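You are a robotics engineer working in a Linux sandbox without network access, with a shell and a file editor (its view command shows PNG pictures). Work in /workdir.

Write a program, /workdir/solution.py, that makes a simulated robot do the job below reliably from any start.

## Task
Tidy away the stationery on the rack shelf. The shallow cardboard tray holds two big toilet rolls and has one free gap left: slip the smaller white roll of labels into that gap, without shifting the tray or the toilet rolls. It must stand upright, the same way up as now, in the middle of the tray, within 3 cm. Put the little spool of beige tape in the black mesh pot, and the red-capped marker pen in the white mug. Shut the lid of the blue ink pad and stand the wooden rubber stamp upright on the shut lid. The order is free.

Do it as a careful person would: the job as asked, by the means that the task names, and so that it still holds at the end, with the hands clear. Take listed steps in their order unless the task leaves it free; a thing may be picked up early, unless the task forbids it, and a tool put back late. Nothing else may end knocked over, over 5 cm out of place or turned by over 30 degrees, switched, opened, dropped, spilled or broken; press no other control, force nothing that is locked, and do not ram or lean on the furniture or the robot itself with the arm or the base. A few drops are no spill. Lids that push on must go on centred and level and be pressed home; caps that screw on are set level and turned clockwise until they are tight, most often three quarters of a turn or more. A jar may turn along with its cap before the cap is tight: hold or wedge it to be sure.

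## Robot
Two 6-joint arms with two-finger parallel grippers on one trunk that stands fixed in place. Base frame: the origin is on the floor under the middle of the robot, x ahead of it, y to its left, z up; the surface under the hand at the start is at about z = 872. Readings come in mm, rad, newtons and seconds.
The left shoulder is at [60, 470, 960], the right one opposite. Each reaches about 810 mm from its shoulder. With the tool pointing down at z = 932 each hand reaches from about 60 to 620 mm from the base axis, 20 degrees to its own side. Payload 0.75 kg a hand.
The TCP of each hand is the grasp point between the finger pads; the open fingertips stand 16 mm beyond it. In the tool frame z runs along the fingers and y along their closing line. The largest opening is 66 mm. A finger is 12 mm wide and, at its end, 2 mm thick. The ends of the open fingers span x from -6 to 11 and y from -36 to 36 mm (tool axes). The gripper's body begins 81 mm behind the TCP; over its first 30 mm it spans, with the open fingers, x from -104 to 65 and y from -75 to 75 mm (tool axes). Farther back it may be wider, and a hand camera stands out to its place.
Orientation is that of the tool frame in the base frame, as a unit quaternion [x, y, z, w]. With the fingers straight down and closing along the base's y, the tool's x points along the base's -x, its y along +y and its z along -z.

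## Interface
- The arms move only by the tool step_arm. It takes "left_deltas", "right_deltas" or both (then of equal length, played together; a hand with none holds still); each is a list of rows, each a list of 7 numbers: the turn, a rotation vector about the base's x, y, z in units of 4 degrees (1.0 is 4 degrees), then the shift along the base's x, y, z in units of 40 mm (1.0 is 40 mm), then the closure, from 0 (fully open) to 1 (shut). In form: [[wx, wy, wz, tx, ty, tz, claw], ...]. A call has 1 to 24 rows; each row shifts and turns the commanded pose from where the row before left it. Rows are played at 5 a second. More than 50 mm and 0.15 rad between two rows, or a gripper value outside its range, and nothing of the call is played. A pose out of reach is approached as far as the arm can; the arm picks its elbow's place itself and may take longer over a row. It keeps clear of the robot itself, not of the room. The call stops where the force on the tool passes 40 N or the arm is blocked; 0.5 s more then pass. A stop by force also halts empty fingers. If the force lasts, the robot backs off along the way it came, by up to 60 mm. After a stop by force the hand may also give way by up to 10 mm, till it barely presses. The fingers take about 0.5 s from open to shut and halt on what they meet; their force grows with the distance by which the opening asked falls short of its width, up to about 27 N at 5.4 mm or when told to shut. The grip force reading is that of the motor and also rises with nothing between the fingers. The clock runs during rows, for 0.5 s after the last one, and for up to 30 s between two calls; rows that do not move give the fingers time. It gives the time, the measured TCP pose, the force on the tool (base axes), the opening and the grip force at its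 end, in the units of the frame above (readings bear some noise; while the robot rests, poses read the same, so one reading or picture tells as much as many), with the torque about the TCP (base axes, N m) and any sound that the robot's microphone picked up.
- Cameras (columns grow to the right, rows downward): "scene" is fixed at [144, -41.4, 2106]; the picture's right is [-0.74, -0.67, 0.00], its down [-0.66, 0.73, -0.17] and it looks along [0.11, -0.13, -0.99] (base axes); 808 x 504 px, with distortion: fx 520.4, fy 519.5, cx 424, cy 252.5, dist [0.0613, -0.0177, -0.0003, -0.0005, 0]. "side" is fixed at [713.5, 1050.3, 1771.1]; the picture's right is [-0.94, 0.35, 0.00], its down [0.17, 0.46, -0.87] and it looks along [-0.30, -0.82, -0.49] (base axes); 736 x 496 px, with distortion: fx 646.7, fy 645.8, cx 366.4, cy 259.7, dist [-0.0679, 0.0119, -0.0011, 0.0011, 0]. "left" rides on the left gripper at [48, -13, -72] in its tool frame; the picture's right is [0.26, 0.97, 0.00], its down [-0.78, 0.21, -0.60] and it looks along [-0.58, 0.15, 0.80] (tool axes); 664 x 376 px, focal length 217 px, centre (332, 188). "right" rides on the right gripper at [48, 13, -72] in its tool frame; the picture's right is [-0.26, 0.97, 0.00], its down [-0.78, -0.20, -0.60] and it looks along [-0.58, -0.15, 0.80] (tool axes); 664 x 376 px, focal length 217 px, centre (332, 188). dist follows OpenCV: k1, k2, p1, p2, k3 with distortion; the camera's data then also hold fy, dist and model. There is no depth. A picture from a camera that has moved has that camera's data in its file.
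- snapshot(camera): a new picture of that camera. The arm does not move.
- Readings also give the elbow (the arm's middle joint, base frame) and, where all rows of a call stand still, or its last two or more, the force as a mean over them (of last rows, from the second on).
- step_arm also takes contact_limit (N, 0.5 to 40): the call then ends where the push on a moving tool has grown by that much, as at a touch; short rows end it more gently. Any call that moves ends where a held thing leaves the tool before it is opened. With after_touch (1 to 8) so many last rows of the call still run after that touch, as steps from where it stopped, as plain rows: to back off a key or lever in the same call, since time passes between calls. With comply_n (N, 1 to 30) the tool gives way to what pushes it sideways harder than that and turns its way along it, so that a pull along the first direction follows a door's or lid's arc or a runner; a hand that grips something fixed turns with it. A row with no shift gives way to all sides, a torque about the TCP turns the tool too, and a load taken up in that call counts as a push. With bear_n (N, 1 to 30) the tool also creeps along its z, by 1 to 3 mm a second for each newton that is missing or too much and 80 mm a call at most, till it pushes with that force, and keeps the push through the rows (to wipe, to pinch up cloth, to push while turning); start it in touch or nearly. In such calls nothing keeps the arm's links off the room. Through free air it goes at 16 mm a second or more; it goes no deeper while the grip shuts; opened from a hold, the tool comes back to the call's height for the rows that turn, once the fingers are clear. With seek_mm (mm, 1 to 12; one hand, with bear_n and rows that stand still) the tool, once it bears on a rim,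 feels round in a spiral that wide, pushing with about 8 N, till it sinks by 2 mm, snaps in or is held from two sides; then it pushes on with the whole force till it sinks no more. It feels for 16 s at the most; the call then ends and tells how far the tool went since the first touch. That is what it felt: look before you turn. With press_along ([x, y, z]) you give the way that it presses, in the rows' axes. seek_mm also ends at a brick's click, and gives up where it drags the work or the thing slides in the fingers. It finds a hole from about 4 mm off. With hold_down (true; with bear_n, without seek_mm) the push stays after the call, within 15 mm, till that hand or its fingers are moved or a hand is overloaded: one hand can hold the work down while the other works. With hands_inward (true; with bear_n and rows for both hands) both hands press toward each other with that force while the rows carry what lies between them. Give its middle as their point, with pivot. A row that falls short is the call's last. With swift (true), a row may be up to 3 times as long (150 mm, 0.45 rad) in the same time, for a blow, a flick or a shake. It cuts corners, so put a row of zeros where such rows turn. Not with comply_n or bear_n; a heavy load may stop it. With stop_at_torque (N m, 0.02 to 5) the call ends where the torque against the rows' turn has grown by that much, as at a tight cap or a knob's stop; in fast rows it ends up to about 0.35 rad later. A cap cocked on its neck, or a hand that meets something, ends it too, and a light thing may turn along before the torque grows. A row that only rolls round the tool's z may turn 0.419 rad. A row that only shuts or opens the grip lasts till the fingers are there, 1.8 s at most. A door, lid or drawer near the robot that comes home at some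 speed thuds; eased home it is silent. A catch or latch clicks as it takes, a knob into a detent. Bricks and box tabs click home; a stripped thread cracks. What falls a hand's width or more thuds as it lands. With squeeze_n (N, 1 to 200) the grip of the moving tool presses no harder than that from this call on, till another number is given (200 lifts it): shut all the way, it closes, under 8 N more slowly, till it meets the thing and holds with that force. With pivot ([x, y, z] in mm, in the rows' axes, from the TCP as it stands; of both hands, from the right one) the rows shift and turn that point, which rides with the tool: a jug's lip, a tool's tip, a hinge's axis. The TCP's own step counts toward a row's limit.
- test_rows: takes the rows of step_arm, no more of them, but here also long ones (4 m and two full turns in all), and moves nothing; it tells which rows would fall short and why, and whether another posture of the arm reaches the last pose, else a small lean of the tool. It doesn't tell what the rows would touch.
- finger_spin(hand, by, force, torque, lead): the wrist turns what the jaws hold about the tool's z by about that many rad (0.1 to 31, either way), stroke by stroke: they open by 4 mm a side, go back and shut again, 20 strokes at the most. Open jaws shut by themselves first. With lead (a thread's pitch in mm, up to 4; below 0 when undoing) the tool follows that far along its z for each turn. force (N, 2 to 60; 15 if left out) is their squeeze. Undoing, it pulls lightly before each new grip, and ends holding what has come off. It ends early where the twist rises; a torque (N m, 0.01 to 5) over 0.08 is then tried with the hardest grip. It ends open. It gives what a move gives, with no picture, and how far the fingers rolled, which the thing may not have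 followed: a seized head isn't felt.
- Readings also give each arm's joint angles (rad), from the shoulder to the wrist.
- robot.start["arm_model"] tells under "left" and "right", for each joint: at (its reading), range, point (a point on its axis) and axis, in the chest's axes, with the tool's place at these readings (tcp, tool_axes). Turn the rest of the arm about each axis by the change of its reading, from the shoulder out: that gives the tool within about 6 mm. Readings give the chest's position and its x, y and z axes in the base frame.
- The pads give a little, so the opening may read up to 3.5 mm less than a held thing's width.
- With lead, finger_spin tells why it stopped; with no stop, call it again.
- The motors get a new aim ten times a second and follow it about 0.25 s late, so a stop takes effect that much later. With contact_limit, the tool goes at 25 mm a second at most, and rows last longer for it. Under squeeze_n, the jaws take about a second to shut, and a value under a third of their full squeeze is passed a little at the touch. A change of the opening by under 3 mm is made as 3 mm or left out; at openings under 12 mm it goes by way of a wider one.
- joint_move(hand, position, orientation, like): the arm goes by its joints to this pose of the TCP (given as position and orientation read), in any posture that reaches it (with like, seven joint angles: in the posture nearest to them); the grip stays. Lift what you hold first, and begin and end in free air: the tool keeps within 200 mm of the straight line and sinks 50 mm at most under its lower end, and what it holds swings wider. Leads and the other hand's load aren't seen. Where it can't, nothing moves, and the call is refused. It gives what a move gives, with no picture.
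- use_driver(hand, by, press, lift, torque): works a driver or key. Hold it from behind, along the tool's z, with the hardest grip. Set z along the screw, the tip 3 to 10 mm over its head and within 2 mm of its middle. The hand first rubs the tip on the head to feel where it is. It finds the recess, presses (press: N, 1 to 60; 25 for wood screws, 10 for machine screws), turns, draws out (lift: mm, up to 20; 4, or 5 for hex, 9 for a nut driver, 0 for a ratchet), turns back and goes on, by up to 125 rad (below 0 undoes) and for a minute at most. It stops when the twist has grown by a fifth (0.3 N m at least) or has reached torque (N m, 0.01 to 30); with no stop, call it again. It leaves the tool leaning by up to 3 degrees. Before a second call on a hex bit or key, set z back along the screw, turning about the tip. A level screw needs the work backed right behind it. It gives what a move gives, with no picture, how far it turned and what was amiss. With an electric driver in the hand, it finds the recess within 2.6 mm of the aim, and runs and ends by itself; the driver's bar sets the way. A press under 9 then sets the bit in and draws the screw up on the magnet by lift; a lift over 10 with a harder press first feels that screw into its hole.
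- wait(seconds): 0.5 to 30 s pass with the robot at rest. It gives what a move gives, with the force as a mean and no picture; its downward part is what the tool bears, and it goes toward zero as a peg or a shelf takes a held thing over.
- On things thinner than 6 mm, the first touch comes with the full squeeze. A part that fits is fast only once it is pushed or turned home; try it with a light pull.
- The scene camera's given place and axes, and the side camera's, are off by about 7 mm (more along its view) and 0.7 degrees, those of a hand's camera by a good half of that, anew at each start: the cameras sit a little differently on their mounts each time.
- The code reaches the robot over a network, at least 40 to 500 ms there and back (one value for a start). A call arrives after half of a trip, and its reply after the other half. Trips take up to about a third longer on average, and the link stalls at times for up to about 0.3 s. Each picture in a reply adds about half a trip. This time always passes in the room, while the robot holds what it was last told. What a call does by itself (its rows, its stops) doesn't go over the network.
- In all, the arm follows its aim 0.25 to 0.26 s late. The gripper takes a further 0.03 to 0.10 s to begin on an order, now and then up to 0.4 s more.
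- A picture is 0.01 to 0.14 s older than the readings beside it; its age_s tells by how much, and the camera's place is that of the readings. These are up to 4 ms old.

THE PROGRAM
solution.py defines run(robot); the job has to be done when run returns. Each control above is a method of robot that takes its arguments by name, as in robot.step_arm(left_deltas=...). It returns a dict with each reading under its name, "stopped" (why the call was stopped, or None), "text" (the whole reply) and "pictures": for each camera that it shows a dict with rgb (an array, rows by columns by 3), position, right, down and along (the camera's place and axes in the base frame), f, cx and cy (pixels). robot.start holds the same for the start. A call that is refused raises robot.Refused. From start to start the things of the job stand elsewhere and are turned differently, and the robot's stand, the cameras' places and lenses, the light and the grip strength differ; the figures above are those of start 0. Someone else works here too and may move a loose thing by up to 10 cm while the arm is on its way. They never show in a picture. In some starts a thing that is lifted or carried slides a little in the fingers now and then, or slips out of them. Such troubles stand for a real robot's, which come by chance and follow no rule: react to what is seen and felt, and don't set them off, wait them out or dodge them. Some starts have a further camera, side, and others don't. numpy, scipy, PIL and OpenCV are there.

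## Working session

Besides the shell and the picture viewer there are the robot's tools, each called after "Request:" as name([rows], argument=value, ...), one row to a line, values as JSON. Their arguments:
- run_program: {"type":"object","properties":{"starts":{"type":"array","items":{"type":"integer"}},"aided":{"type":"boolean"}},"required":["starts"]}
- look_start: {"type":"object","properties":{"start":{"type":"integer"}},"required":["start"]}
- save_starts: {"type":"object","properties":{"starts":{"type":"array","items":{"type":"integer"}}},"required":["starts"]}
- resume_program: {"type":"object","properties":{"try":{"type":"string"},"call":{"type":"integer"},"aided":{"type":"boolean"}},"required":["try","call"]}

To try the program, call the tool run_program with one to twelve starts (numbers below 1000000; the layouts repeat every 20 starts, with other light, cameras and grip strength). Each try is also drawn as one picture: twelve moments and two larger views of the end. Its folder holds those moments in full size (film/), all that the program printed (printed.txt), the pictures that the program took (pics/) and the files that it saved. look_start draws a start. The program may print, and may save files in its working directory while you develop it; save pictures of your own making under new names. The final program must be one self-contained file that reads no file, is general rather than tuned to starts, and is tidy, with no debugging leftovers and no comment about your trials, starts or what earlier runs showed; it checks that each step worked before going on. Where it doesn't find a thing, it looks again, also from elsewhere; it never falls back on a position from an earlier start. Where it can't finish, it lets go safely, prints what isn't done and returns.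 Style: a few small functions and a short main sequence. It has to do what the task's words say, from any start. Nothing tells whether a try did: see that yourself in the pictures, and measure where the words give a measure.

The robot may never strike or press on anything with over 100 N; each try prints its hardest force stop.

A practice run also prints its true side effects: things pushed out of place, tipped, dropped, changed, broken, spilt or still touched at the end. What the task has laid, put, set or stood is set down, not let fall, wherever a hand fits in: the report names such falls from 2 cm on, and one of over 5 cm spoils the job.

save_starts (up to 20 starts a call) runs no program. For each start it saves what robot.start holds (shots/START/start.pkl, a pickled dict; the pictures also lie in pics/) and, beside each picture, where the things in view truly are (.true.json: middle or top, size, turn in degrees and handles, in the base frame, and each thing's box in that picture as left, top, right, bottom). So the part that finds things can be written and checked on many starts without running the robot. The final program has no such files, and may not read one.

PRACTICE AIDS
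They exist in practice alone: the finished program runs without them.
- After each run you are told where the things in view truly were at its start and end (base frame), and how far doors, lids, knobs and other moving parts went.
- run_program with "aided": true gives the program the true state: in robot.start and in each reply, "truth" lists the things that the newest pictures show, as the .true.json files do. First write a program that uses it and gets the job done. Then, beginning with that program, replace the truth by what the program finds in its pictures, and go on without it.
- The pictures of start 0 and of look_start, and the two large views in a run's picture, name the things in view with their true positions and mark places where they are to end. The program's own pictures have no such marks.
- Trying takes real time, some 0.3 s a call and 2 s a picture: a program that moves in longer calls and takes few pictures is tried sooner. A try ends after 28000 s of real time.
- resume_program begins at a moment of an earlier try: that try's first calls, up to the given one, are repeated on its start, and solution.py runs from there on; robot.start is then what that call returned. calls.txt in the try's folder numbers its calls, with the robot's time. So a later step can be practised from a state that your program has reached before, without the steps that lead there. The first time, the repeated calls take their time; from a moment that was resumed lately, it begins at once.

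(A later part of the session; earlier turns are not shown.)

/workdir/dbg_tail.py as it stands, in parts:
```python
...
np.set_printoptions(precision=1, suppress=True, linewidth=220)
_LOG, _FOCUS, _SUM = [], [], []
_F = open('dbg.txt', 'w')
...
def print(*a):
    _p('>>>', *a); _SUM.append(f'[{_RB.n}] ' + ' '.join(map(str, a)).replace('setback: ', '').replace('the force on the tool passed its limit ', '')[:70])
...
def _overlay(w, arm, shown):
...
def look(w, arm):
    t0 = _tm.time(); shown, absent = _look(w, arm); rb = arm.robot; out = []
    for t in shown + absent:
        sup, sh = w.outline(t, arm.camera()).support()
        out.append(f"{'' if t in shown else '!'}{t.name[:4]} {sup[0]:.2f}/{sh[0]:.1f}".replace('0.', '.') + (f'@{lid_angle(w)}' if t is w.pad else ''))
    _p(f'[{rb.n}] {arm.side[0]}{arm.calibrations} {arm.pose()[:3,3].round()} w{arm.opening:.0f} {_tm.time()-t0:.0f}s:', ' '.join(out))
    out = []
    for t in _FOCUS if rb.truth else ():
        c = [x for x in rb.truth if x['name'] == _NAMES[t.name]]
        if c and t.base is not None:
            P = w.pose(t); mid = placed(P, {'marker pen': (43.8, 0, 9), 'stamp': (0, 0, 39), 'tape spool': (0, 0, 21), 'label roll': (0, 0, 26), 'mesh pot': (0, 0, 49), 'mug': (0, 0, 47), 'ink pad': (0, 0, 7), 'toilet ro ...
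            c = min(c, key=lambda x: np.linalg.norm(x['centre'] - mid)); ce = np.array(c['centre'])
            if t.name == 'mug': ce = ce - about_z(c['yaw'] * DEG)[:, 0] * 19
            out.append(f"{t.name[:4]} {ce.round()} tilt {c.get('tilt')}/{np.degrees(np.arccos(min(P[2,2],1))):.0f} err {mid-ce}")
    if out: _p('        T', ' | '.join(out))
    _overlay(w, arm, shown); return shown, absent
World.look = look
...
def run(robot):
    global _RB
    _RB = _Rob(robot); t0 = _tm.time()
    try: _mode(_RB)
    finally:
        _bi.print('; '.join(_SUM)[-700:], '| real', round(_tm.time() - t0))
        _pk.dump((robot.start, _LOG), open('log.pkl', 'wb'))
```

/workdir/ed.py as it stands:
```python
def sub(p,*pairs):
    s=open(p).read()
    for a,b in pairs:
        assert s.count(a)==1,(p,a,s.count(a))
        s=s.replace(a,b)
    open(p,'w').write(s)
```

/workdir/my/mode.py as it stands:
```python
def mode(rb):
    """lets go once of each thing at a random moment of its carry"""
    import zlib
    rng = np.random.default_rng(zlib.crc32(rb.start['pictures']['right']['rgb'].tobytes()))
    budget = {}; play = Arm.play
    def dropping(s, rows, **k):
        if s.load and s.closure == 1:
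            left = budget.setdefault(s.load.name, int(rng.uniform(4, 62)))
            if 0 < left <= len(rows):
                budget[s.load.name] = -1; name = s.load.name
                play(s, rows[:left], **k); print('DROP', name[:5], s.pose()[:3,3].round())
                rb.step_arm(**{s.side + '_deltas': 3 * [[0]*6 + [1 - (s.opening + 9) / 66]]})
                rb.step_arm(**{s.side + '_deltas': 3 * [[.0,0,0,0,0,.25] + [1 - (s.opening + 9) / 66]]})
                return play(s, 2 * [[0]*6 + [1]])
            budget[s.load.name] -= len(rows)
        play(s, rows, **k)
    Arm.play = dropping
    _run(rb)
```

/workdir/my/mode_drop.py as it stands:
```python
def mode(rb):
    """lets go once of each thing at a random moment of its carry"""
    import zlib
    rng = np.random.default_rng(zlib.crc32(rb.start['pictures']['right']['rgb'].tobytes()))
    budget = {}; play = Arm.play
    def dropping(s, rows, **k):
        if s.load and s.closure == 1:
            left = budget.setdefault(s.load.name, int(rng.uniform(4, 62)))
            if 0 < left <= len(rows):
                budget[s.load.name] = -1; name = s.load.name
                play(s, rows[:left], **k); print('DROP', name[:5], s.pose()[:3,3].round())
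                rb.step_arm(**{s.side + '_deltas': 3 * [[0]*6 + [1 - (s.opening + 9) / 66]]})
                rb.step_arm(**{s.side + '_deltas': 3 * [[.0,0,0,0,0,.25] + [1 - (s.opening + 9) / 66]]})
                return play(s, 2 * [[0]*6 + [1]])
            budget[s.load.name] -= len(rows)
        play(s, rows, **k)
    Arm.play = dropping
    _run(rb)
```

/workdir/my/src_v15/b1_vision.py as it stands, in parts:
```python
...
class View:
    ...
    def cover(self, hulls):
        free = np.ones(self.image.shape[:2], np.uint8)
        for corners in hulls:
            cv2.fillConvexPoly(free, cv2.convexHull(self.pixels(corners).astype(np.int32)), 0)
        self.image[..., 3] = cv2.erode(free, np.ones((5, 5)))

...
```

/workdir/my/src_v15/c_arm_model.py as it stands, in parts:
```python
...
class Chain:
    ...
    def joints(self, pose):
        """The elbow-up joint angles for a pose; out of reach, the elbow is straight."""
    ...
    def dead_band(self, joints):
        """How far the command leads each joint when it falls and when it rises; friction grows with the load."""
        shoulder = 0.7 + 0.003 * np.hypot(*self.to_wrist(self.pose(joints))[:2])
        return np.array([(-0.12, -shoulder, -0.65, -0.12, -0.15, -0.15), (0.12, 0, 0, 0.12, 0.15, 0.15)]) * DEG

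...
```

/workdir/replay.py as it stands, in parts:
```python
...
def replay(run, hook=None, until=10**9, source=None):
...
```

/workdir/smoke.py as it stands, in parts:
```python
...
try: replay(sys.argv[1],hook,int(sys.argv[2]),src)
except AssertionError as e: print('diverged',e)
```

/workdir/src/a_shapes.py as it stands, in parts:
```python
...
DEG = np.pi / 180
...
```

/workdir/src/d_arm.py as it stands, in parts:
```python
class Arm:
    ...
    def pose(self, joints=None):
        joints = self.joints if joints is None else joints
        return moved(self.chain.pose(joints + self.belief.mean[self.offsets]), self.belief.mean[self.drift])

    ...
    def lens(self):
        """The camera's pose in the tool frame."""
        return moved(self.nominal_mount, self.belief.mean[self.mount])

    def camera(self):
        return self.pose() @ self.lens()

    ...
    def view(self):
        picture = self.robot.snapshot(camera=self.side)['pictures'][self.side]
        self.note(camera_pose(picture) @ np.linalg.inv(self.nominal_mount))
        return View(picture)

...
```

View /workdir/my/a.jpg

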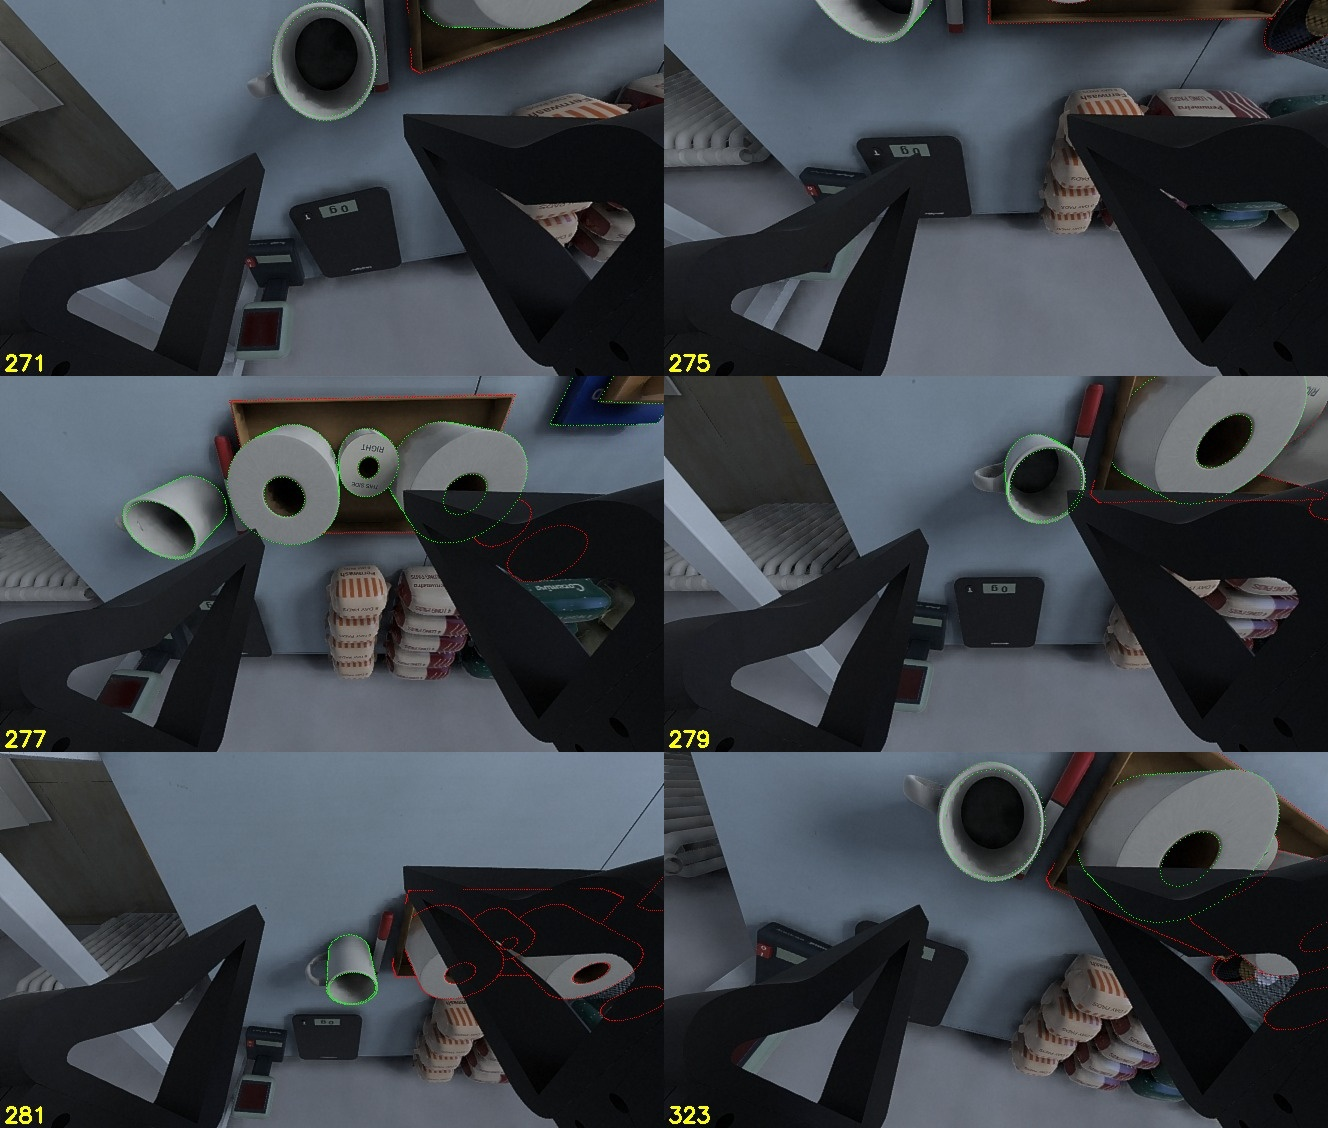

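```bash
cd /workdir && export OMP_NUM_THREADS=1 && cat > cache.py <<'E'
"""replays a run and stores, for each look, the picture's call number, camera pose, thing poses and flags"""
import sys,pickle
from replay import *
run=sys.argv[1]; out=[]
def hook(ns,w,arm,n,T):
    out.append(dict(n=n,side=arm.side,camera=arm.camera(),lens=arm.lens(),opening=arm.opening,load=arm.load and arm.load.name,
      things=[(t.name,None if t.base is None else w.pose(t),t.missing,t.stowed) for t in w.things],truth=T))
try: replay(run,hook)
except AssertionError as e: print(run,'diverged',e)
pickle.dump(out,open(f'/workdir/my/looks_{run}.pkl','wb')); print(run,len(out))
E
for r in 015_start5 015_start6 015_start7 015_start8 020_start9 020_start10 020_start11 020_start12 020_start13 020_start14 021_start16 021_start17 021_start19 022_start0 022_start2 022_start18; do echo -n "$r: "; grep -A3 -B1 "area" runs/$r/dbg.txt | grep -B1 area | grep -v "^--" | awk '/area/{printf "%s ", $2} /^\[/{printf "%s", $1}'; echo; done
```

```text
015_start5: 1617 337 1578 339 
015_start6: 2024 361 2011 361 
015_start7: 1992 464 1948 432 
015_start8: 1662 0 0 307 1657 303 
020_start9: 1800 489 1822 507 
020_start10: 1759 329 1792 196 
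020_start11: 1831 661 1751 706 
020_start12: 1775 541 1743 531 
020_start13: 2084 332 1989 343 
020_start14: 1511 0 0 601 1342 574 
021_start16: 1702 147 1724 245 
021_start17: 1676 0 0 433 1701 408 
021_start19: 1512 285 1510 289 
022_start0: 1182 255 1204 382 
022_start2: 1993 2 5 367 1945 354 
022_start18: 1726 0 0 336 1666 340 
```

```bash
cd /workdir && export OMP_NUM_THREADS=1 && python - <<'E'
import cv2,numpy as np,re
runs="015_start5 015_start6 015_start7 015_start8 020_start9 020_start10 020_start11 020_start12 020_start13 020_start14 021_start16 021_start17 021_start19 022_start0 022_start2 022_start18".split()
T=[]
for r in runs:
    L=open(f'runs/{r}/dbg.txt').read().split('\n'); n=None; last=None
    for l in L:
        m=re.match(r'\[(\d+)\]',l)
        if m: n=int(m[1])
        if 'area' in l: last=n
    im=cv2.imread(f'runs/{r}/ov_{last:03d}.jpg')[0:200,200:480].copy(); cv2.putText(im,r[4:],(2,195),0,.5,(0,255,255),1); T.append(im)
cv2.imwrite('my/a.jpg',np.vstack([np.hstack(T[i:i+4]) for i in range(0,16,4)]))
E
```

```text
(no output)
```

View /workdir/my/a.jpg

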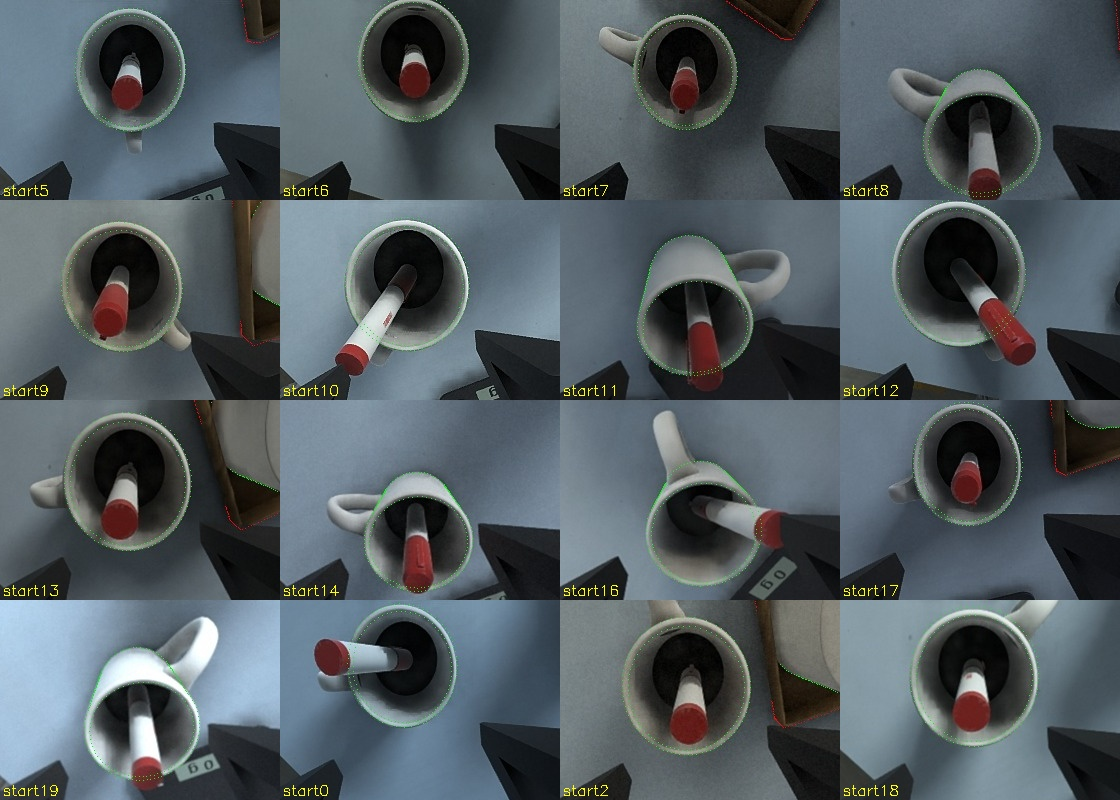

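```bash
cd /workdir && export OMP_NUM_THREADS=1 && cat > cache.py <<'E'
"""replays a run and stores, for each look, the call number, the filter and the things' states"""
import sys,pickle
from replay import *
run=sys.argv[1]; out=[]
def hook(ns,w,arm,n,T):
    out.append(dict(n=n,side=arm.side,joints=[a.joints.copy() for a in w.arms],opening=arm.opening,load=arm.load and w.things.index(arm.load),mean=w.belief.mean.copy(),cov=w.belief.cov.copy(),
      things=[(t.base,t.holder and t.holder.side,t.missing,t.stowed,t.handled,[r[0] is t.parts for r in t.rests].index(True)) for t in w.things]))
try: replay(run,hook)
except AssertionError as e: print(run,'diverged',e)
pickle.dump(out,open(f'/workdir/runs/{run}/looks.pkl','wb')); print(run,len(out))
E
(for r in 022_start17 020_start10 021_start16; do python cache.py $r; done > my/a.txt 2>&1 &); (for r in 022_start18 022_start0 020_start11; do python cache.py $r; done > my/b.txt 2>&1 &)
python - <<'E'
from ed import sub
sub('/workdir/dbg_tail.py',
("    _overlay(w, arm, shown); return shown, absent",
"""    _LOOKS.append(dict(n=rb.n,side=arm.side,joints=[a.joints.copy() for a in w.arms],opening=arm.opening,load=arm.load and w.things.index(arm.load),mean=w.belief.mean.copy(),cov=w.belief.cov.copy(),
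      things=[(t.base,t.holder and t.holder.side,t.missing,t.stowed,t.handled,[r[0] is t.parts for r in t.rests].index(True)) for t in w.things]))
    _overlay(w, arm, shown); return shown, absent"""),
("_LOG, _FOCUS, _SUM = [], [], []","_LOG, _FOCUS, _SUM, _LOOKS = [], [], [], []"),
("        _pk.dump((robot.start, _LOG), open('log.pkl', 'wb'))","        _pk.dump((robot.start, _LOG), open('log.pkl', 'wb')); _pk.dump(_LOOKS, open('looks.pkl', 'wb'))"))
E
cat > at.py <<'E'
"""looks(run): yields (n, ns, world, arm, truth) with the present source, restored to each logged look"""
import pickle,glob,numpy as np
np.set_printoptions(precision=2, suppress=True, linewidth=200)
ns={}; exec(compile(''.join(open(f).read() for f in sorted(glob.glob('/workdir/src/[a-z]*.py'))),'new','exec'),ns)
def looks(run,want=lambda l:True):
    st,L=pickle.load(open(f'/workdir/runs/{run}/log.pkl','rb'))
    class R: start=st
    w=ns['World'](R); arms={a.side:a for a in w.arms}
    for l in pickle.load(open(f'/workdir/runs/{run}/looks.pkl','rb')):
        if not want(l): continue
        arm=arms[l['side']]; r=L[l['n']-1][2]
        for a,j in zip(w.arms,l['joints']): a.joints=j; a.load=None
        arm.opening=l['opening']; arm.load=None if l['load'] is None else w.things[l['load']]
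        w.belief.mean[:],w.belief.cov[:]=l['mean'],l['cov']
        for t,(base,h,m,s,hd,k) in zip(w.things,l['things']):
            t.base,t.holder,t.missing,t.stowed,t.handled,t.parts=base,arms.get(h),m,s,hd,t.rests[k][0]
        w.view=ns['View'](r['pictures'][arm.side])
        w.view.cover([ns['placed'](np.linalg.inv(arm.lens()),h) for h in ns['finger_hulls'](arm.opening)])
        yield l['n'],w,arm,{t['name']:t for t in r.get('truth') or []}
E
grep -n -B6 -A6 "holds the hand" runs/021_start18/dbg.txt | grep -v "  T " | cut -c1-150 | head -40; python - <<'E'
import pickle,numpy as np
np.set_printoptions(precision=1,suppress=True,linewidth=200)
st,L=pickle.load(open('/workdir/runs/022_start18/log.pkl','rb'))
for n in range(122,130):
    k,a,r=L[n-1]
    if k=='step':
        d=np.array(a['right_deltas']); print(n,len(d),'shift',d[:,3:6].sum(0)*40,'turn',d[:,:3].sum(0)*4,r['right_position'],np.degrees(r['right_joint angles']),r['right_wrist_force'])
E
```

```text
122 7 shift [  1.3  -3.  114.7] turn [-0.  -0.2  1.5] [264.1, -203.7, 1041.6] [ 67.9   8.6   0.   89.9 -27.4 105.1 124.4] [0.1, 1.4, -8.2]
123 16 shift [252.1 233.   31.3] turn [ 48.4 -15.3  59.8] [514.6, 27.0, 1074.5] [46.6 38.   0.  42.2  3.9 52.8 45.6] [-18.0, -18.9, -7.7]
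125 8 shift [ 56.  -70.9  37.2] turn [-23.  -29.6  26.1] [574.9, -39.4, 1093.3] [37.9 37.9  0.  39.3  8.3 55.3 -7.5] [7.0, 6.1, 0.0]
126 4 shift [  3.7   4.6 -39. ] turn [-2.6  2.  -0.7] [577.1, -39.7, 1077.1] [38.2 38.1  0.  41.7  6.8 53.5 -7. ] [5.3, 2.3, 6.0]
127 3 shift [-5.  -2.1 41.1] turn [ 2.6 -2.9  0.3] [576.3, -38.0, 1095.7] [38.3 38.   0.  39.1  6.7 54.6 -6.8] [15.7, 11.9, 4.7]
128 4 shift [  5.   -0.8 -42.3] turn [-2.5  3.5 -0.2] [575.3, -39.8, 1074.5] [38.1 38.2  0.  41.5  7.2 54.3 -7.1] [-19.9, -14.1, -7.4]
129 2 shift [-18.7  21.4  21.6] turn [ 8.6  5.5 -7.9] [559.9, -18.8, 1084.2] [40.7 38.2  0.  40.3  5.6 54.1  8.2] [-8.3, -6.8, -4.9]
```

```bash
cd /workdir && export OMP_NUM_THREADS=1 && cat > cor.py <<'E'
import pickle,glob,numpy as np
from at import ns
g=ns; DEG=g['DEG']; from scipy.spatial.transform import Rotation as Ro
rec=[]
for run in sorted(glob.glob('runs/01[5-9]_*')+glob.glob('runs/02*_*')):
    try: st,L=pickle.load(open(run+'/log.pkl','rb'))
    except Exception: continue
    if 'arm_model' not in st: continue
    C={s:g['Chain'](st['arm_model'][s],np.array(st['chest position'])) for s in ('left','right')}
    P=lambda r,s:g['frame'](r[s+'_position'],Ro.from_quat(r[s+'_orientation']).as_matrix())
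    Q={s:C[s].joints(P(st,s)) for s in C}; W={s:np.zeros(6) for s in C}
    for n,(k,a,r) in enumerate(L):
        if k!='step': continue
        s='left' if 'left_deltas' in a else 'right'; c=C[s]; q0=Q[s]; w0=W[s].copy(); w=w0.copy(); t=q0.copy(); aim=c.pose(q0+w)
        rows=np.array(a[s+'_deltas'],float)
        for row in rows:
            if not row[:6].any(): continue
            aim=g['moved'](aim,np.r_[row[3:6]*40,row[:3]*4*DEG]); cj=c.joints(aim); lo,hi=c.dead_band(t); G=(hi-lo)/(0.08*DEG)
            d=(cj-t-w)/(1+G); w2=np.clip(w+d*G,lo,hi); t=cj-w2; w=w2
        q1=c.joints(P(r,s)); Q[s]=q1; W[s]=w
        want=g['between'](c.pose(q0),c.pose(t))[:3]; got=g['between'](c.pose(q0),c.pose(q1))[:3]
        if rows[:,:6].any(): rec.append(dict(run=run[5:],n=n+1,q0=q0/DEG,d=(t-q0)/DEG,a=(q1-q0)/DEG,dw=(w-w0)/DEG,want=want,got=got,rows=len(rows)))
pickle.dump(rec,open('my/cor.pkl','wb')); print(len(rec))
E
python cor.py; python - <<'E'
import pickle,numpy as np
np.set_printoptions(precision=2,suppress=True,linewidth=200)
R=pickle.load(open('/workdir/my/cor.pkl','rb'))
for lo,hi in ((0,45),(45,60),(60,80),(80,110),(110,170)):
  for name,f in (('short<8',lambda r:np.linalg.norm(r['want'])<8),('8-20',lambda r:8<=np.linalg.norm(r['want'])<20),('20-60',lambda r:20<=np.linalg.norm(r['want'])<60)):
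    S=[r for r in R if lo<=r['q0'][2]<hi and f(r)]
    if len(S)<2: continue
    w=np.array([r['want'] for r in S]); g=np.array([r['got'] for r in S])
    print(lo,hi,name,len(S),'gain %.2f'%((w*g).sum()/(w*w).sum()),'rms err',np.sqrt(((g-w)**2).mean(0)),'rms want',np.sqrt((w**2).mean(0)))
for r in R:
    if r['q0'][2]<50 and np.linalg.norm(r['want'])<14: print(r['run'],r['n'],r['q0'][1:3].round(),'want',r['d'][1:3],'dw',r['dw'][1:3],'got',r['a'][1:3],'z',r['want'][2].round(1),r['got'][2].round(1))
E
```

```text
3381
0 45 short<8 101 gain 1.18 rms err [0.76 0.79 3.26] rms want [1.57 1.58 3.91]
0 45 8-20 38 gain 1.03 rms err [0.69 0.97 3.5 ] rms want [ 4.14  3.95 11.01]
0 45 20-60 163 gain 0.99 rms err [0.98 1.21 4.23] rms want [12.2  15.65 34.07]
45 60 short<8 86 gain 1.07 rms err [0.79 0.67 2.08] rms want [1.21 1.35 4.01]
45 60 8-20 62 gain 0.98 rms err [0.73 0.97 2.96] rms want [ 2.57  2.8  12.79]
45 60 20-60 127 gain 0.99 rms err [0.86 0.94 2.42] rms want [11.   14.26 32.64]
60 80 short<8 149 gain 0.93 rms err [0.67 0.73 1.65] rms want [1.25 1.29 3.7 ]
60 80 8-20 82 gain 0.87 rms err [0.7  0.67 3.17] rms want [ 1.89  2.05 12.16]
60 80 20-60 192 gain 0.98 rms err [0.76 0.78 1.66] rms want [11.67 10.9  34.46]
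80 110 short<8 138 gain 0.78 rms err [0.76 0.74 1.76] rms want [1.14 1.13 3.57]
80 110 8-20 121 gain 0.89 rms err [0.74 0.84 2.69] rms want [ 2.08  2.74 12.01]
80 110 20-60 273 gain 0.99 rms err [0.92 0.92 1.82] rms want [13.68 11.01 36.52]
110 170 short<8 89 gain 0.97 rms err [0.59 0.69 0.72] rms want [0.86 0.86 4.51]
110 170 8-20 163 gain 0.96 rms err [0.84 0.7  1.18] rms want [ 1.3   1.78 11.89]
110 170 20-60 126 gain 0.98 rms err [0.91 0.75 1.77] rms want [ 7.15  8.15 35.38]
015_start5 73 [39. 39.] want [-0.82  2.17] dw [1.89 0.63] got [-0.42  3.38] z -2.8 -15.1
015_start5 74 [39. 42.] want [-0.41 -1.2 ] dw [-1.9  -0.02] got [-0.21 -2.31] z 12.3 16.7
015_start5 75 [39. 40.] want [-0.2   1.12] dw [2.29 0.03] got [-0.51  2.06] z -4.4 -6.3
015_start5 78 [40. 42.] want [ 0.92 -0.49] dw [ 0.   -0.24] got [ 0.63 -0.15] z -8.2 -7.0
015_start5 81 [44. 42.] want [-0.03 -0.47] dw [-0.76 -0.65] got [ 0.04 -0.93] z 3.4 5.2
015_start5 85 [43. 49.] want [-0.35  2.84] dw [0.01 0.  ] got [-0.28  2.7 ] z -10.3 -11.0
015_start5 132 [36. 42.] want [ 0.11 -0.54] dw [-0.    0.07] got [-0.09 -0.84] z 1.9 6.1
015_start5 133 [36. 41.] want [0.21 0.28] dw [2.25 0.32] got [0.57 0.12] z -4.1 -7.4
015_start5 141 [44. 44.] want [0.27 1.81] dw [0. 0.] got [0.51 1.16] z -11.8 -10.4
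015_start5 145 [41. 41.] want [-0.39  1.07] dw [0.01 0.65] got [-0.9   2.26] z -2.1 -3.5
015_start6 67 [36. 41.] want [-0.18 -0.21] dw [ 0.01 -0.06] got [-0.16 -0.64] z 3.5 6.0
015_start6 72 [39. 49.] want [-0.14 -0.79] dw [-0.82 -0.65] got [-0.53 -1.22] z 6.2 12.8
015_start6 73 [38. 47.] want [0.39 0.42] dw [2.3  0.65] got [0.2  0.77] z -6.5 -6.2
015_start6 100 [36. 49.] want [-0.35 -0.89] dw [-2.26  0.  ] got [ 0.06 -2.03] z 8.3 10.7
015_start6 104 [36. 40.] want [-0.37  1.15] dw [-2.25  0.65] got [-0.08  1.11] z -3.0 -5.5
015_start6 108 [35. 43.] want [ 0.6  -0.56] dw [ 2.25 -0.65] got [ 0.45 -0.73] z -2.9 -0.4
015_start6 129 [34. 42.] want [-0.23 -0.22] dw [-0.  0.] got [-0.05 -1.87] z 4.0 11.7
015_start6 130 [34. 41.] want [-0.18  1.62] dw [0.37 0.  ] got [0.2  1.94] z -7.5 -13.3
015_start6 131 [35. 42.] want [-0.36 -0.36] dw [-0.37  0.  ] got [-0.19 -0.06] z 5.7 2.1
015_start6 134 [37. 42.] want [ 0.8  -0.85] dw [0. 0.] got [ 0.47 -0.14] z -3.3 -3.5
015_start6 140 [44. 42.] want [0.68 1.27] dw [0. 0.] got [0.54 1.19] z -13.4 -11.4
015_start6 144 [40. 40.] want [-0.74  0.79] dw [0.01 0.65] got [-1.21  1.7 ] z 3.6 3.2
015_start6 192 [35. 44.] want [ 0.7  -1.38] dw [ 2.25 -0.65] got [ 0.93 -1.97] z 0.3 1.2
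015_start7 67 [34. 42.] want [ 0.18 -0.39] dw [ 1.51 -0.34] got [ 0.01 -1.16] z 0.5 6.5
015_start7 68 [34. 41.] want [0.17 0.76] dw [0.72 0.34] got [0.19 1.02] z -6.0 -7.5
015_start7 97 [36. 47.] want [ 0.74 -1.22] dw [0. 0.] got [ 0.76 -1.32] z -0.8 -0.7
015_start7 99 [38. 44.] want [ 0.45 -2.37] dw [0. 0.] got [ 0.16 -1.69] z 8.1 7.3
015_start7 117 [37. 40.] want [-2.1   3.52] dw [-2.26  0.65] got [-1.9   3.15] z 1.4 1.6
015_start7 122 [36. 42.] want [-1.38  1.28] dw [-2.25  0.65] got [-0.74 -0.14] z 6.3 7.9
015_start7 145 [36. 41.] want [ 0.55 -0.21] dw [ 0.   -0.65] got [ 0.29 -0.31] z -4.9 -1.5
015_start7 212 [37. 40.] want [-0.57  2.55] dw [-0.05  0.65] got [-0.41  3.05] z -8.7 -13.6
015_start8 72 [36. 39.] want [-0.81  1.52] dw [0.   0.65] got [-1.03  1.65] z -0.2 0.5
015_start8 75 [38. 40.] want [0.03 0.7 ] dw [0.   0.65] got [-0.01  1.38] z -5.3 -9.7
015_start8 76 [38. 42.] want [ 0.04 -0.68] dw [ 0.   -0.65] got [ 0.16 -0.75] z 4.4 3.5
015_start8 79 [38. 48.] want [ 0.03 -1.07] dw [ 0.   -0.65] got [ 0.03 -2.11] z 5.5 11.0
015_start8 80 [38. 46.] want [0.01 1.03] dw [0.   0.65] got [-0.01  1.51] z -5.5 -7.6
015_start8 88 [38. 50.] want [ 0.21 -2.3 ] dw [0. 0.] got [ 0.44 -3.13] z 10.1 12.0
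015_start8 89 [38. 46.] want [-0.22  0.82] dw [-2.29  0.65] got [0.   0.38] z -1.9 -1.5
015_start8 115 [31. 50.] want [-0.27 -0.68] dw [-2.21  0.  ] got [ 0.08 -1.74] z 5.8 8.3
015_start8 124 [43. 47.] want [-0.19  2.09] dw [-2.34  0.  ] got [-0.07  2.03] z -8.6 -9.4
015_start8 125 [43. 49.] want [0.11 1.51] dw [2.34 0.  ] got [0.11 2.33] z -9.3 -13.6
018_start8 64 [31. 49.] want [-0.52 -0.24] dw [-2.21  0.  ] got [-0.28 -0.49] z 5.8 5.0
018_start8 73 [43. 48.] want [0.11 1.23] dw [0. 0.] got [0.17 0.73] z -7.1 -4.8
018_start8 74 [43. 48.] want [0.13 1.88] dw [0. 0.] got [0.32 1.47] z -11.5 -11.3
018_start8 75 [43. 50.] want [-0.08  1.37] dw [-2.34  0.  ] got [0.1  1.26] z -6.3 -7.8
019_start15 21 [40. 40.] want [-0.7   1.37] dw [-2.3   0.65] got [-0.63  1.25] z -0.4 -0.4
019_start15 24 [37. 39.] want [-0.13 -0.01] dw [-0.01  0.  ] got [-0.5  0.5] z 1.2 2.0
019_start15 26 [36. 39.] want [-2.95  6.02] dw [0.01 0.65] got [-2.88  6.14] z -4.3 -5.5
019_start15 44 [44. 41.] want [-0.44  0.76] dw [0.01 0.65] got [-0.66  0.92] z 0.1 0.8
019_start15 80 [39. 41.] want [-0.41  0.28] dw [-2.29  0.65] got [-0.58  0.75] z 2.4 1.6
019_start15 84 [36. 39.] want [-1.25  3.14] dw [-0.    0.65] got [-1.29  3.71] z -4.8 -7.4
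019_start15 104 [33. 45.] want [-2.74  4.74] dw [-2.22  0.65] got [-2.74  4.48] z -0.3 1.1
019_start6 13 [35. 49.] want [-0.15 -0.46] dw [-2.26 -0.65] got [-0.06 -0.67] z 3.8 4.0
019_start6 25 [37. 39.] want [-0.13  1.06] dw [-2.25  0.65] got [0.12 0.85] z -4.2 -5.4
019_start6 45 [50. 39.] want [-0.37  0.74] dw [0.01 0.65] got [-0.87  2.03] z 0.1 -0.2
019_start6 65 [50. 39.] want [-0.48  1.03] dw [0.01 0.65] got [-0.1   0.52] z -0.8 -1.7
019_start6 129 [38. 36.] want [-1.82  3.82] dw [-0.01  0.  ] got [-2.21  4.46] z -2.0 -1.5
019_start6 137 [47. 41.] want [ 0.99 -1.54] dw [ 0.   -0.53] got [ 1.32 -1.76] z -1.8 -4.3
019_start6 142 [49. 48.] want [-0.15  0.69] dw [-2.39  0.  ] got [-0.32  1.13] z -2.7 -3.2
019_start6 150 [38. 37.] want [-0.77  1.25] dw [-0.01  0.65] got [-1.11  2.02] z 0.6 -0.2
020_start10 67 [38. 41.] want [-0.71  0.46] dw [-0.   -0.03] got [-0.97  0.48] z 6.6 10.1
020_start10 70 [40. 42.] want [ 0.73 -0.5 ] dw [ 0.   -0.01] got [0.65 0.07] z -6.2 -9.1
020_start10 75 [42. 50.] want [-0.26 -0.2 ] dw [-0.   -0.65] got [-0.58  0.28] z 4.3 5.2
020_start10 80 [42. 44.] want [ 0.35 -2.76] dw [0. 0.] got [ 0.14 -2.37] z 11.1 11.4
020_start11 71 [41. 41.] want [ 0.95 -0.49] dw [0. 0.] got [ 0.85 -0.29] z 0.2 0.2
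020_start11 74 [36. 42.] want [-0.71  0.22] dw [0.01 0.  ] got [-0.56 -0.03] z 6.2 5.0
020_start11 77 [36. 46.] want [ 1.23 -1.32] dw [ 0.   -0.65] got [ 1.35 -1.18] z -7.0 -9.1
020_start11 108 [37. 47.] want [-0.46 -0.58] dw [-2.28  0.  ] got [ 0.02 -1.43] z 7.9 7.7
020_start11 112 [36. 41.] want [-0.63  1.6 ] dw [-0.    0.65] got [-0.19  0.98] z -2.3 -3.2
020_start11 114 [35. 42.] want [-0.45  0.65] dw [-0.  0.] got [-0.37  0.6 ] z 0.9 0.4
020_start11 139 [39. 38.] want [-2.    3.66] dw [-2.28  0.59] got [-1.62  2.98] z -1.3 -1.2
020_start11 198 [36. 43.] want [ 0.67 -2.88] dw [0. 0.] got [ 0.8 -3.3] z 8.9 9.9
020_start11 207 [36. 41.] want [-0.91  1.57] dw [-2.25  0.65] got [-0.24  0.76] z 0.8 -1.1
020_start11 209 [36. 42.] want [-0.48  0.54] dw [0. 0.] got [-0.82  1.04] z 1.6 2.0
020_start12 66 [40. 42.] want [ 1.12 -0.81] dw [0. 0.] got [ 1.69 -1.69] z -0.5 -1.7
020_start12 69 [36. 41.] want [-0.34  0.16] dw [0.01 0.  ] got [-0.19 -0.84] z 5.0 9.8
020_start12 70 [36. 40.] want [-0.16  1.01] dw [2.25 0.  ] got [-0.32  1.47] z -4.9 -5.0
020_start12 108 [34. 45.] want [-0.5   0.15] dw [-2.23  0.65] got [-0.2   0.03] z 3.6 1.6
020_start12 128 [33. 42.] want [ 0.33 -0.49] dw [ 2.21 -0.63] got [ 0.63 -1.13] z -0.8 -0.4
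020_start12 132 [33. 49.] want [0.16 0.74] dw [2.24 0.65] got [0.12 1.77] z -5.6 -10.8
020_start12 196 [31. 44.] want [ 0.13 -1.27] dw [0. 0.] got [ 0.52 -1.9 ] z 5.8 5.6
020_start12 198 [31. 42.] want [-0.67  1.12] dw [-2.18  0.65] got [-0.91  1.28] z 0.2 1.5
020_start12 200 [30. 43.] want [ 1.84 -0.74] dw [ 2.18 -0.65] got [ 2.   -0.99] z -13.5 -13.6
020_start13 69 [41. 40.] want [-1.13  1.06] dw [-0.   -0.05] got [-1.48  1.26] z 8.6 13.1
020_start13 70 [40. 41.] want [ 0.34 -0.2 ] dw [ 2.31 -0.6 ] got [ 0.03 -0.39] z -4.5 0.7
020_start13 71 [40. 41.] want [0.31 0.18] dw [0.  0.6] got [ 0.67 -0.1 ] z -5.2 -8.6
020_start13 85 [44. 42.] want [0.01 0.83] dw [0.   0.65] got [0.09 0.81] z -4.7 -5.2
020_start13 96 [37. 48.] want [-0.44 -0.01] dw [ 0.01 -0.04] got [-0.08 -0.48] z 4.2 3.4
020_start13 106 [40. 39.] want [-1.05  1.15] dw [-2.3   0.65] got [-0.97  1.22] z 4.0 2.9
020_start13 110 [35. 41.] want [0.08 0.79] dw [2.24 0.65] got [0.42 0.11] z -4.8 -4.4
020_start13 116 [33. 47.] want [-1.4   1.75] dw [-2.22  0.65] got [-1.5   1.97] z 3.3 3.0
020_start13 125 [43. 45.] want [-0.24  1.98] dw [-2.35  0.  ] got [-0.03  1.78] z -7.8 -9.2
020_start13 126 [43. 47.] want [-0.54  2.69] dw [0. 0.] got [-0.34  2.8 ] z -8.2 -10.8
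020_start13 127 [43. 50.] want [-0.11  0.87] dw [0. 0.] got [0.03 0.36] z -3.4 -2.1
020_start13 204 [35. 43.] want [ 0.71 -1.71] dw [0. 0.] got [ 0.97 -2.24] z 2.4 2.8
020_start13 206 [36. 41.] want [-0.41  0.76] dw [-2.24  0.65] got [0.02 0.34] z -0.2 -1.9
020_start14 165 [31. 49.] want [-0.45  0.04] dw [-2.21  0.35] got [ 0.05 -0.4 ] z 3.8 1.6
020_start9 69 [38. 40.] want [-0.69  1.02] dw [0.01 0.58] got [-0.46  0.7 ] z 2.7 2.3
020_start9 72 [39. 42.] want [ 1.04 -1.16] dw [ 0.   -0.24] got [ 1.01 -0.64] z -5.1 -8.0
020_start9 78 [43. 46.] want [-0.71  3.63] dw [-2.34  0.  ] got [-0.35  3.34] z -10.5 -12.6
020_start9 81 [43. 42.] want [-0.56 -1.06] dw [-2.34  0.  ] got [-0.05 -2.28] z 12.8 13.7
020_start9 82 [42. 40.] want [-0.52  1.2 ] dw [0.   0.65] got [-0.6   2.05] z -0.8 -4.3
020_start9 114 [31. 49.] want [-0.2   0.33] dw [-0.01  0.  ] got [-0.05  0.12] z -0.0 -0.2
020_start9 129 [32. 40.] want [ 0.   -0.26] dw [0.04 0.  ] got [-0.    0.01] z 2.6 0.9
020_start9 132 [33. 44.] want [-0.29 -1.97] dw [-2.22 -0.21] got [-0.2  -2.03] z 12.6 12.1
020_start9 197 [32. 49.] want [-0.42 -0.15] dw [-2.21  0.  ] got [ 0.17 -1.5 ] z 4.5 6.3
021_start16 122 [36. 41.] want [ 0.23 -0.94] dw [0. 0.] got [ 0.29 -1.1 ] z 2.7 3.0
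021_start16 127 [35. 42.] want [-0.45  1.19] dw [0. 0.] got [-0.58  1.55] z -2.1 -2.7
021_start16 150 [43. 15.] want [-13.12  24.59] dw [-1.93  0.65] got [-12.35  22.81] z 0.6 2.8
021_start16 158 [36. 40.] want [ 0.4  -1.03] dw [ 0.   -0.62] got [ 0.42 -0.86] z 1.6 0.6
021_start16 161 [33. 45.] want [-0.25  0.42] dw [-0.01  0.  ] got [ 0.01 -0.07] z 0.1 0.2
021_start16 178 [34. 41.] want [ 0.2  -1.41] dw [-2.  0.] got [ 0.06 -1.49] z 5.6 7.3
021_start16 183 [39. 46.] want [-0.   -0.68] dw [-0.04 -0.65] got [ 0.41 -1.03] z 3.5 1.5
021_start16 196 [38. 36.] want [-0.12  0.02] dw [-0.01  0.  ] got [-0.48  0.76] z 1.0 0.5
021_start16 219 [32. 48.] want [-2.45  8.85] dw [-2.2   0.65] got [-1.8   7.64] z -7.7 -7.8
021_start16 233 [37. 39.] want [-1.48  1.47] dw [-2.26  0.65] got [-0.97  0.12] z 5.8 8.1
021_start16 235 [36. 39.] want [-0.51  1.29] dw [0.01 0.  ] got [-0.95  2.37] z -2.0 -3.5
021_start17 124 [36. 40.] want [-0.48  1.5 ] dw [-2.25  0.65] got [-0.38  1.67] z -3.3 -5.1
021_start17 170 [31. 42.] want [-0.09  0.92] dw [-2.18  0.65] got [0.04 0.09] z -3.9 -0.8
021_start17 176 [32. 41.] want [-0.21  0.69] dw [0.04 0.65] got [-0.21  0.62] z -1.7 -1.4
021_start17 259 [31. 43.] want [ 0.28 -0.92] dw [ 2.22 -0.65] got [ 0.09 -1.05] z 2.2 4.5
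021_start17 265 [31. 43.] want [ 0.19 -1.24] dw [2.21 0.  ] got [ 0.11 -0.65] z 4.6 2.3
021_start17 271 [31. 43.] want [-0.24 -0.5 ] dw [ 0.03 -0.65] got [-0.24 -0.47] z 4.6 4.5
021_start18 116 [38. 41.] want [0.08 0.28] dw [2.19 0.65] got [ 0.95 -0.3 ] z -2.7 -10.4
021_start18 117 [39. 40.] want [-0.88  0.53] dw [-2.21 -0.04] got [-0.48  0.44] z 8.0 4.8
021_start18 120 [39. 42.] want [ 1.42 -1.28] dw [ 0.  -0.1] got [ 1.09 -0.48] z -8.9 -9.9
021_start18 124 [44. 29.] want [-5.8 12.5] dw [-2.29  0.65] got [-5.66 12.33] z -0.5 -0.9
021_start19 93 [37. 39.] want [-0.82  1.98] dw [1.01 0.65] got [-0.84  3.18] z -2.5 -10.0
021_start19 94 [36. 42.] want [ 0.03 -1.18] dw [-1.01 -0.02] got [-0.07 -2.  ] z 7.4 13.2
021_start19 95 [36. 40.] want [0.09 0.82] dw [2.26 0.03] got [0.23 1.16] z -5.8 -9.4
021_start19 98 [39. 40.] want [0.26 0.66] dw [0.   0.07] got [0.09 1.24] z -8.3 -9.9
021_start19 104 [45. 31.] want [-4.75  9.36] dw [-2.3  0.3] got [-4.7   8.83] z 4.2 6.3
021_start19 126 [31. 49.] want [-0.76  1.34] dw [-2.2   0.65] got [-0.52  0.89] z -0.3 0.0
021_start19 235 [45. 44.] want [ 1.77 -1.78] dw [ 0.  -0.2] got [ 2.15 -2.94] z -8.7 -6.3
021_start19 236 [47. 41.] want [0.21 1.14] dw [0.  0.2] got [-0.34  0.97] z -8.5 -1.5
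021_start19 237 [47. 42.] want [0.55 0.17] dw [0. 0.] got [0.02 0.09] z -7.0 -1.0
021_start19 238 [47. 42.] want [0.52 0.08] dw [0. 0.] got [-0.    0.05] z -6.0 -0.2
021_start19 326 [45. 43.] want [ 1.3  -0.87] dw [ 0.   -0.46] got [ 0.92 -0.45] z -8.8 -6.7
021_start19 327 [46. 42.] want [ 0.95 -0.43] dw [ 0.   -0.07] got [ 0.66 -0.98] z -8.2 -2.0
021_start19 328 [47. 41.] want [0.29 0.55] dw [0.   0.53] got [-0.38  0.93] z -6.2 -0.8
021_start19 329 [46. 42.] want [ 0.67 -0.38] dw [ 0.   -0.53] got [ 0.81 -1.42] z -5.4 -1.0
021_start19 333 [40. 42.] want [-0.48  0.37] dw [0.   0.65] got [-0.48  0.13] z 2.9 4.4
021_start19 419 [32. 47.] want [-0.33  0.64] dw [-2.21  0.65] got [-0.34  0.68] z -0.4 -0.5
022_start0 46 [30. 50.] want [-0.55  1.24] dw [-2.19  0.65] got [-0.93  1.63] z -1.7 -0.5
022_start0 102 [39. 40.] want [-0.45  0.53] dw [ 0.   -0.01] got [-0.09 -0.03] z 3.1 3.0
022_start0 110 [43. 48.] want [-0.2   2.78] dw [0. 0.] got [-0.12  1.85] z -12.0 -7.1
022_start0 140 [32. 47.] want [-0.35  0.27] dw [-2.21  0.65] got [-0.23  0.3 ] z 1.6 0.5
022_start0 142 [32. 47.] want [ 0.47 -1.06] dw [ 2.21 -0.65] got [ 0.4  -1.07] z 1.3 2.1
022_start0 146 [37. 38.] want [-1.19  1.89] dw [-2.26  0.65] got [-0.67  1.36] z 1.2 -1.0
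022_start0 166 [41. 21.] want [-9.82 18.14] dw [-2.17  0.65] got [-9.89 18.64] z 3.3 1.1
022_start17 101 [37. 42.] want [ 0.04 -1.22] dw [0. 0.] got [ 0.35 -0.97] z 5.5 1.4
022_start17 125 [38. 40.] want [-0.31  0.95] dw [ 1.2  -0.01] got [-0.12  1.84] z -0.6 -6.8
022_start17 126 [38. 42.] want [-0.19 -0.88] dw [-1.2  -0.01] got [-0.06 -2.35] z 6.2 12.9
022_start17 127 [38. 40.] want [-0.14  1.47] dw [2.27 0.01] got [-0.23  2.08] z -6.7 -8.9
022_start17 130 [40. 41.] want [0.22 0.33] dw [0. 0.] got [0.19 0.72] z -4.8 -7.1
022_start17 154 [43. 46.] want [-0.7   0.75] dw [-2.35  0.  ] got [-0.19  0.09] z 3.0 1.6
022_start17 167 [35. 41.] want [0.03 0.91] dw [0.   0.65] got [0.09 1.19] z -5.0 -6.9
022_start17 193 [36. 40.] want [-0.71  0.87] dw [-0.    0.65] got [-0.61  1.1 ] z 1.6 -1.0
022_start17 196 [36. 45.] want [ 0.45 -0.08] dw [ 0.   -0.65] got [ 0.95 -0.92] z -4.1 -4.3
022_start17 213 [33. 43.] want [-0.39  0.45] dw [0. 0.] got [-0.2   0.15] z 2.0 1.6
022_start17 315 [35. 42.] want [ 0.02 -0.77] dw [0. 0.] got [ 0.46 -1.42] z 3.9 3.2
022_start17 317 [36. 41.] want [-0.43  0.7 ] dw [-2.25  0.65] got [0.12 0.06] z 0.3 -1.4
022_start18 126 [38. 39.] want [-0.24  1.72] dw [2.27 0.65] got [0.17 2.35] z -7.4 -16.2
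022_start18 127 [38. 42.] want [-0.41 -0.63] dw [-2.28 -0.65] got [-0.25 -2.31] z 8.7 18.6
022_start18 128 [38. 39.] want [-0.17  1.69] dw [2.28 0.65] got [0.39 2.2 ] z -9.8 -21.2
022_start2 114 [48. 44.] want [0.08 2.  ] dw [0. 0.] got [-0.02  2.46] z -11.6 -13.6
022_start2 115 [48. 47.] want [0.39 0.63] dw [0. 0.] got [0.21 0.58] z -6.6 -4.7
022_start2 116 [48. 47.] want [0.37 0.83] dw [0. 0.] got [0.11 0.9 ] z -7.9 -4.2
022_start2 117 [48. 48.] want [ 0.25 -0.07] dw [ 0.   -0.59] got [ 0.07 -0.12] z -3.7 -0.6
022_start2 118 [48. 48.] want [0.18 0.05] dw [0.   0.38] got [-0.17  0.27] z -3.1 -0.3
022_start2 127 [38. 39.] want [-0.44  1.69] dw [2.27 0.  ] got [-0.37  1.7 ] z -4.8 -5.9
022_start2 130 [39. 41.] want [ 0.93 -0.33] dw [ 0.   -0.01] got [ 0.96 -0.38] z -9.4 -9.5
022_start2 168 [37. 40.] want [-0.8   1.73] dw [-2.26  0.65] got [-0.44  1.65] z -1.4 -4.5
```

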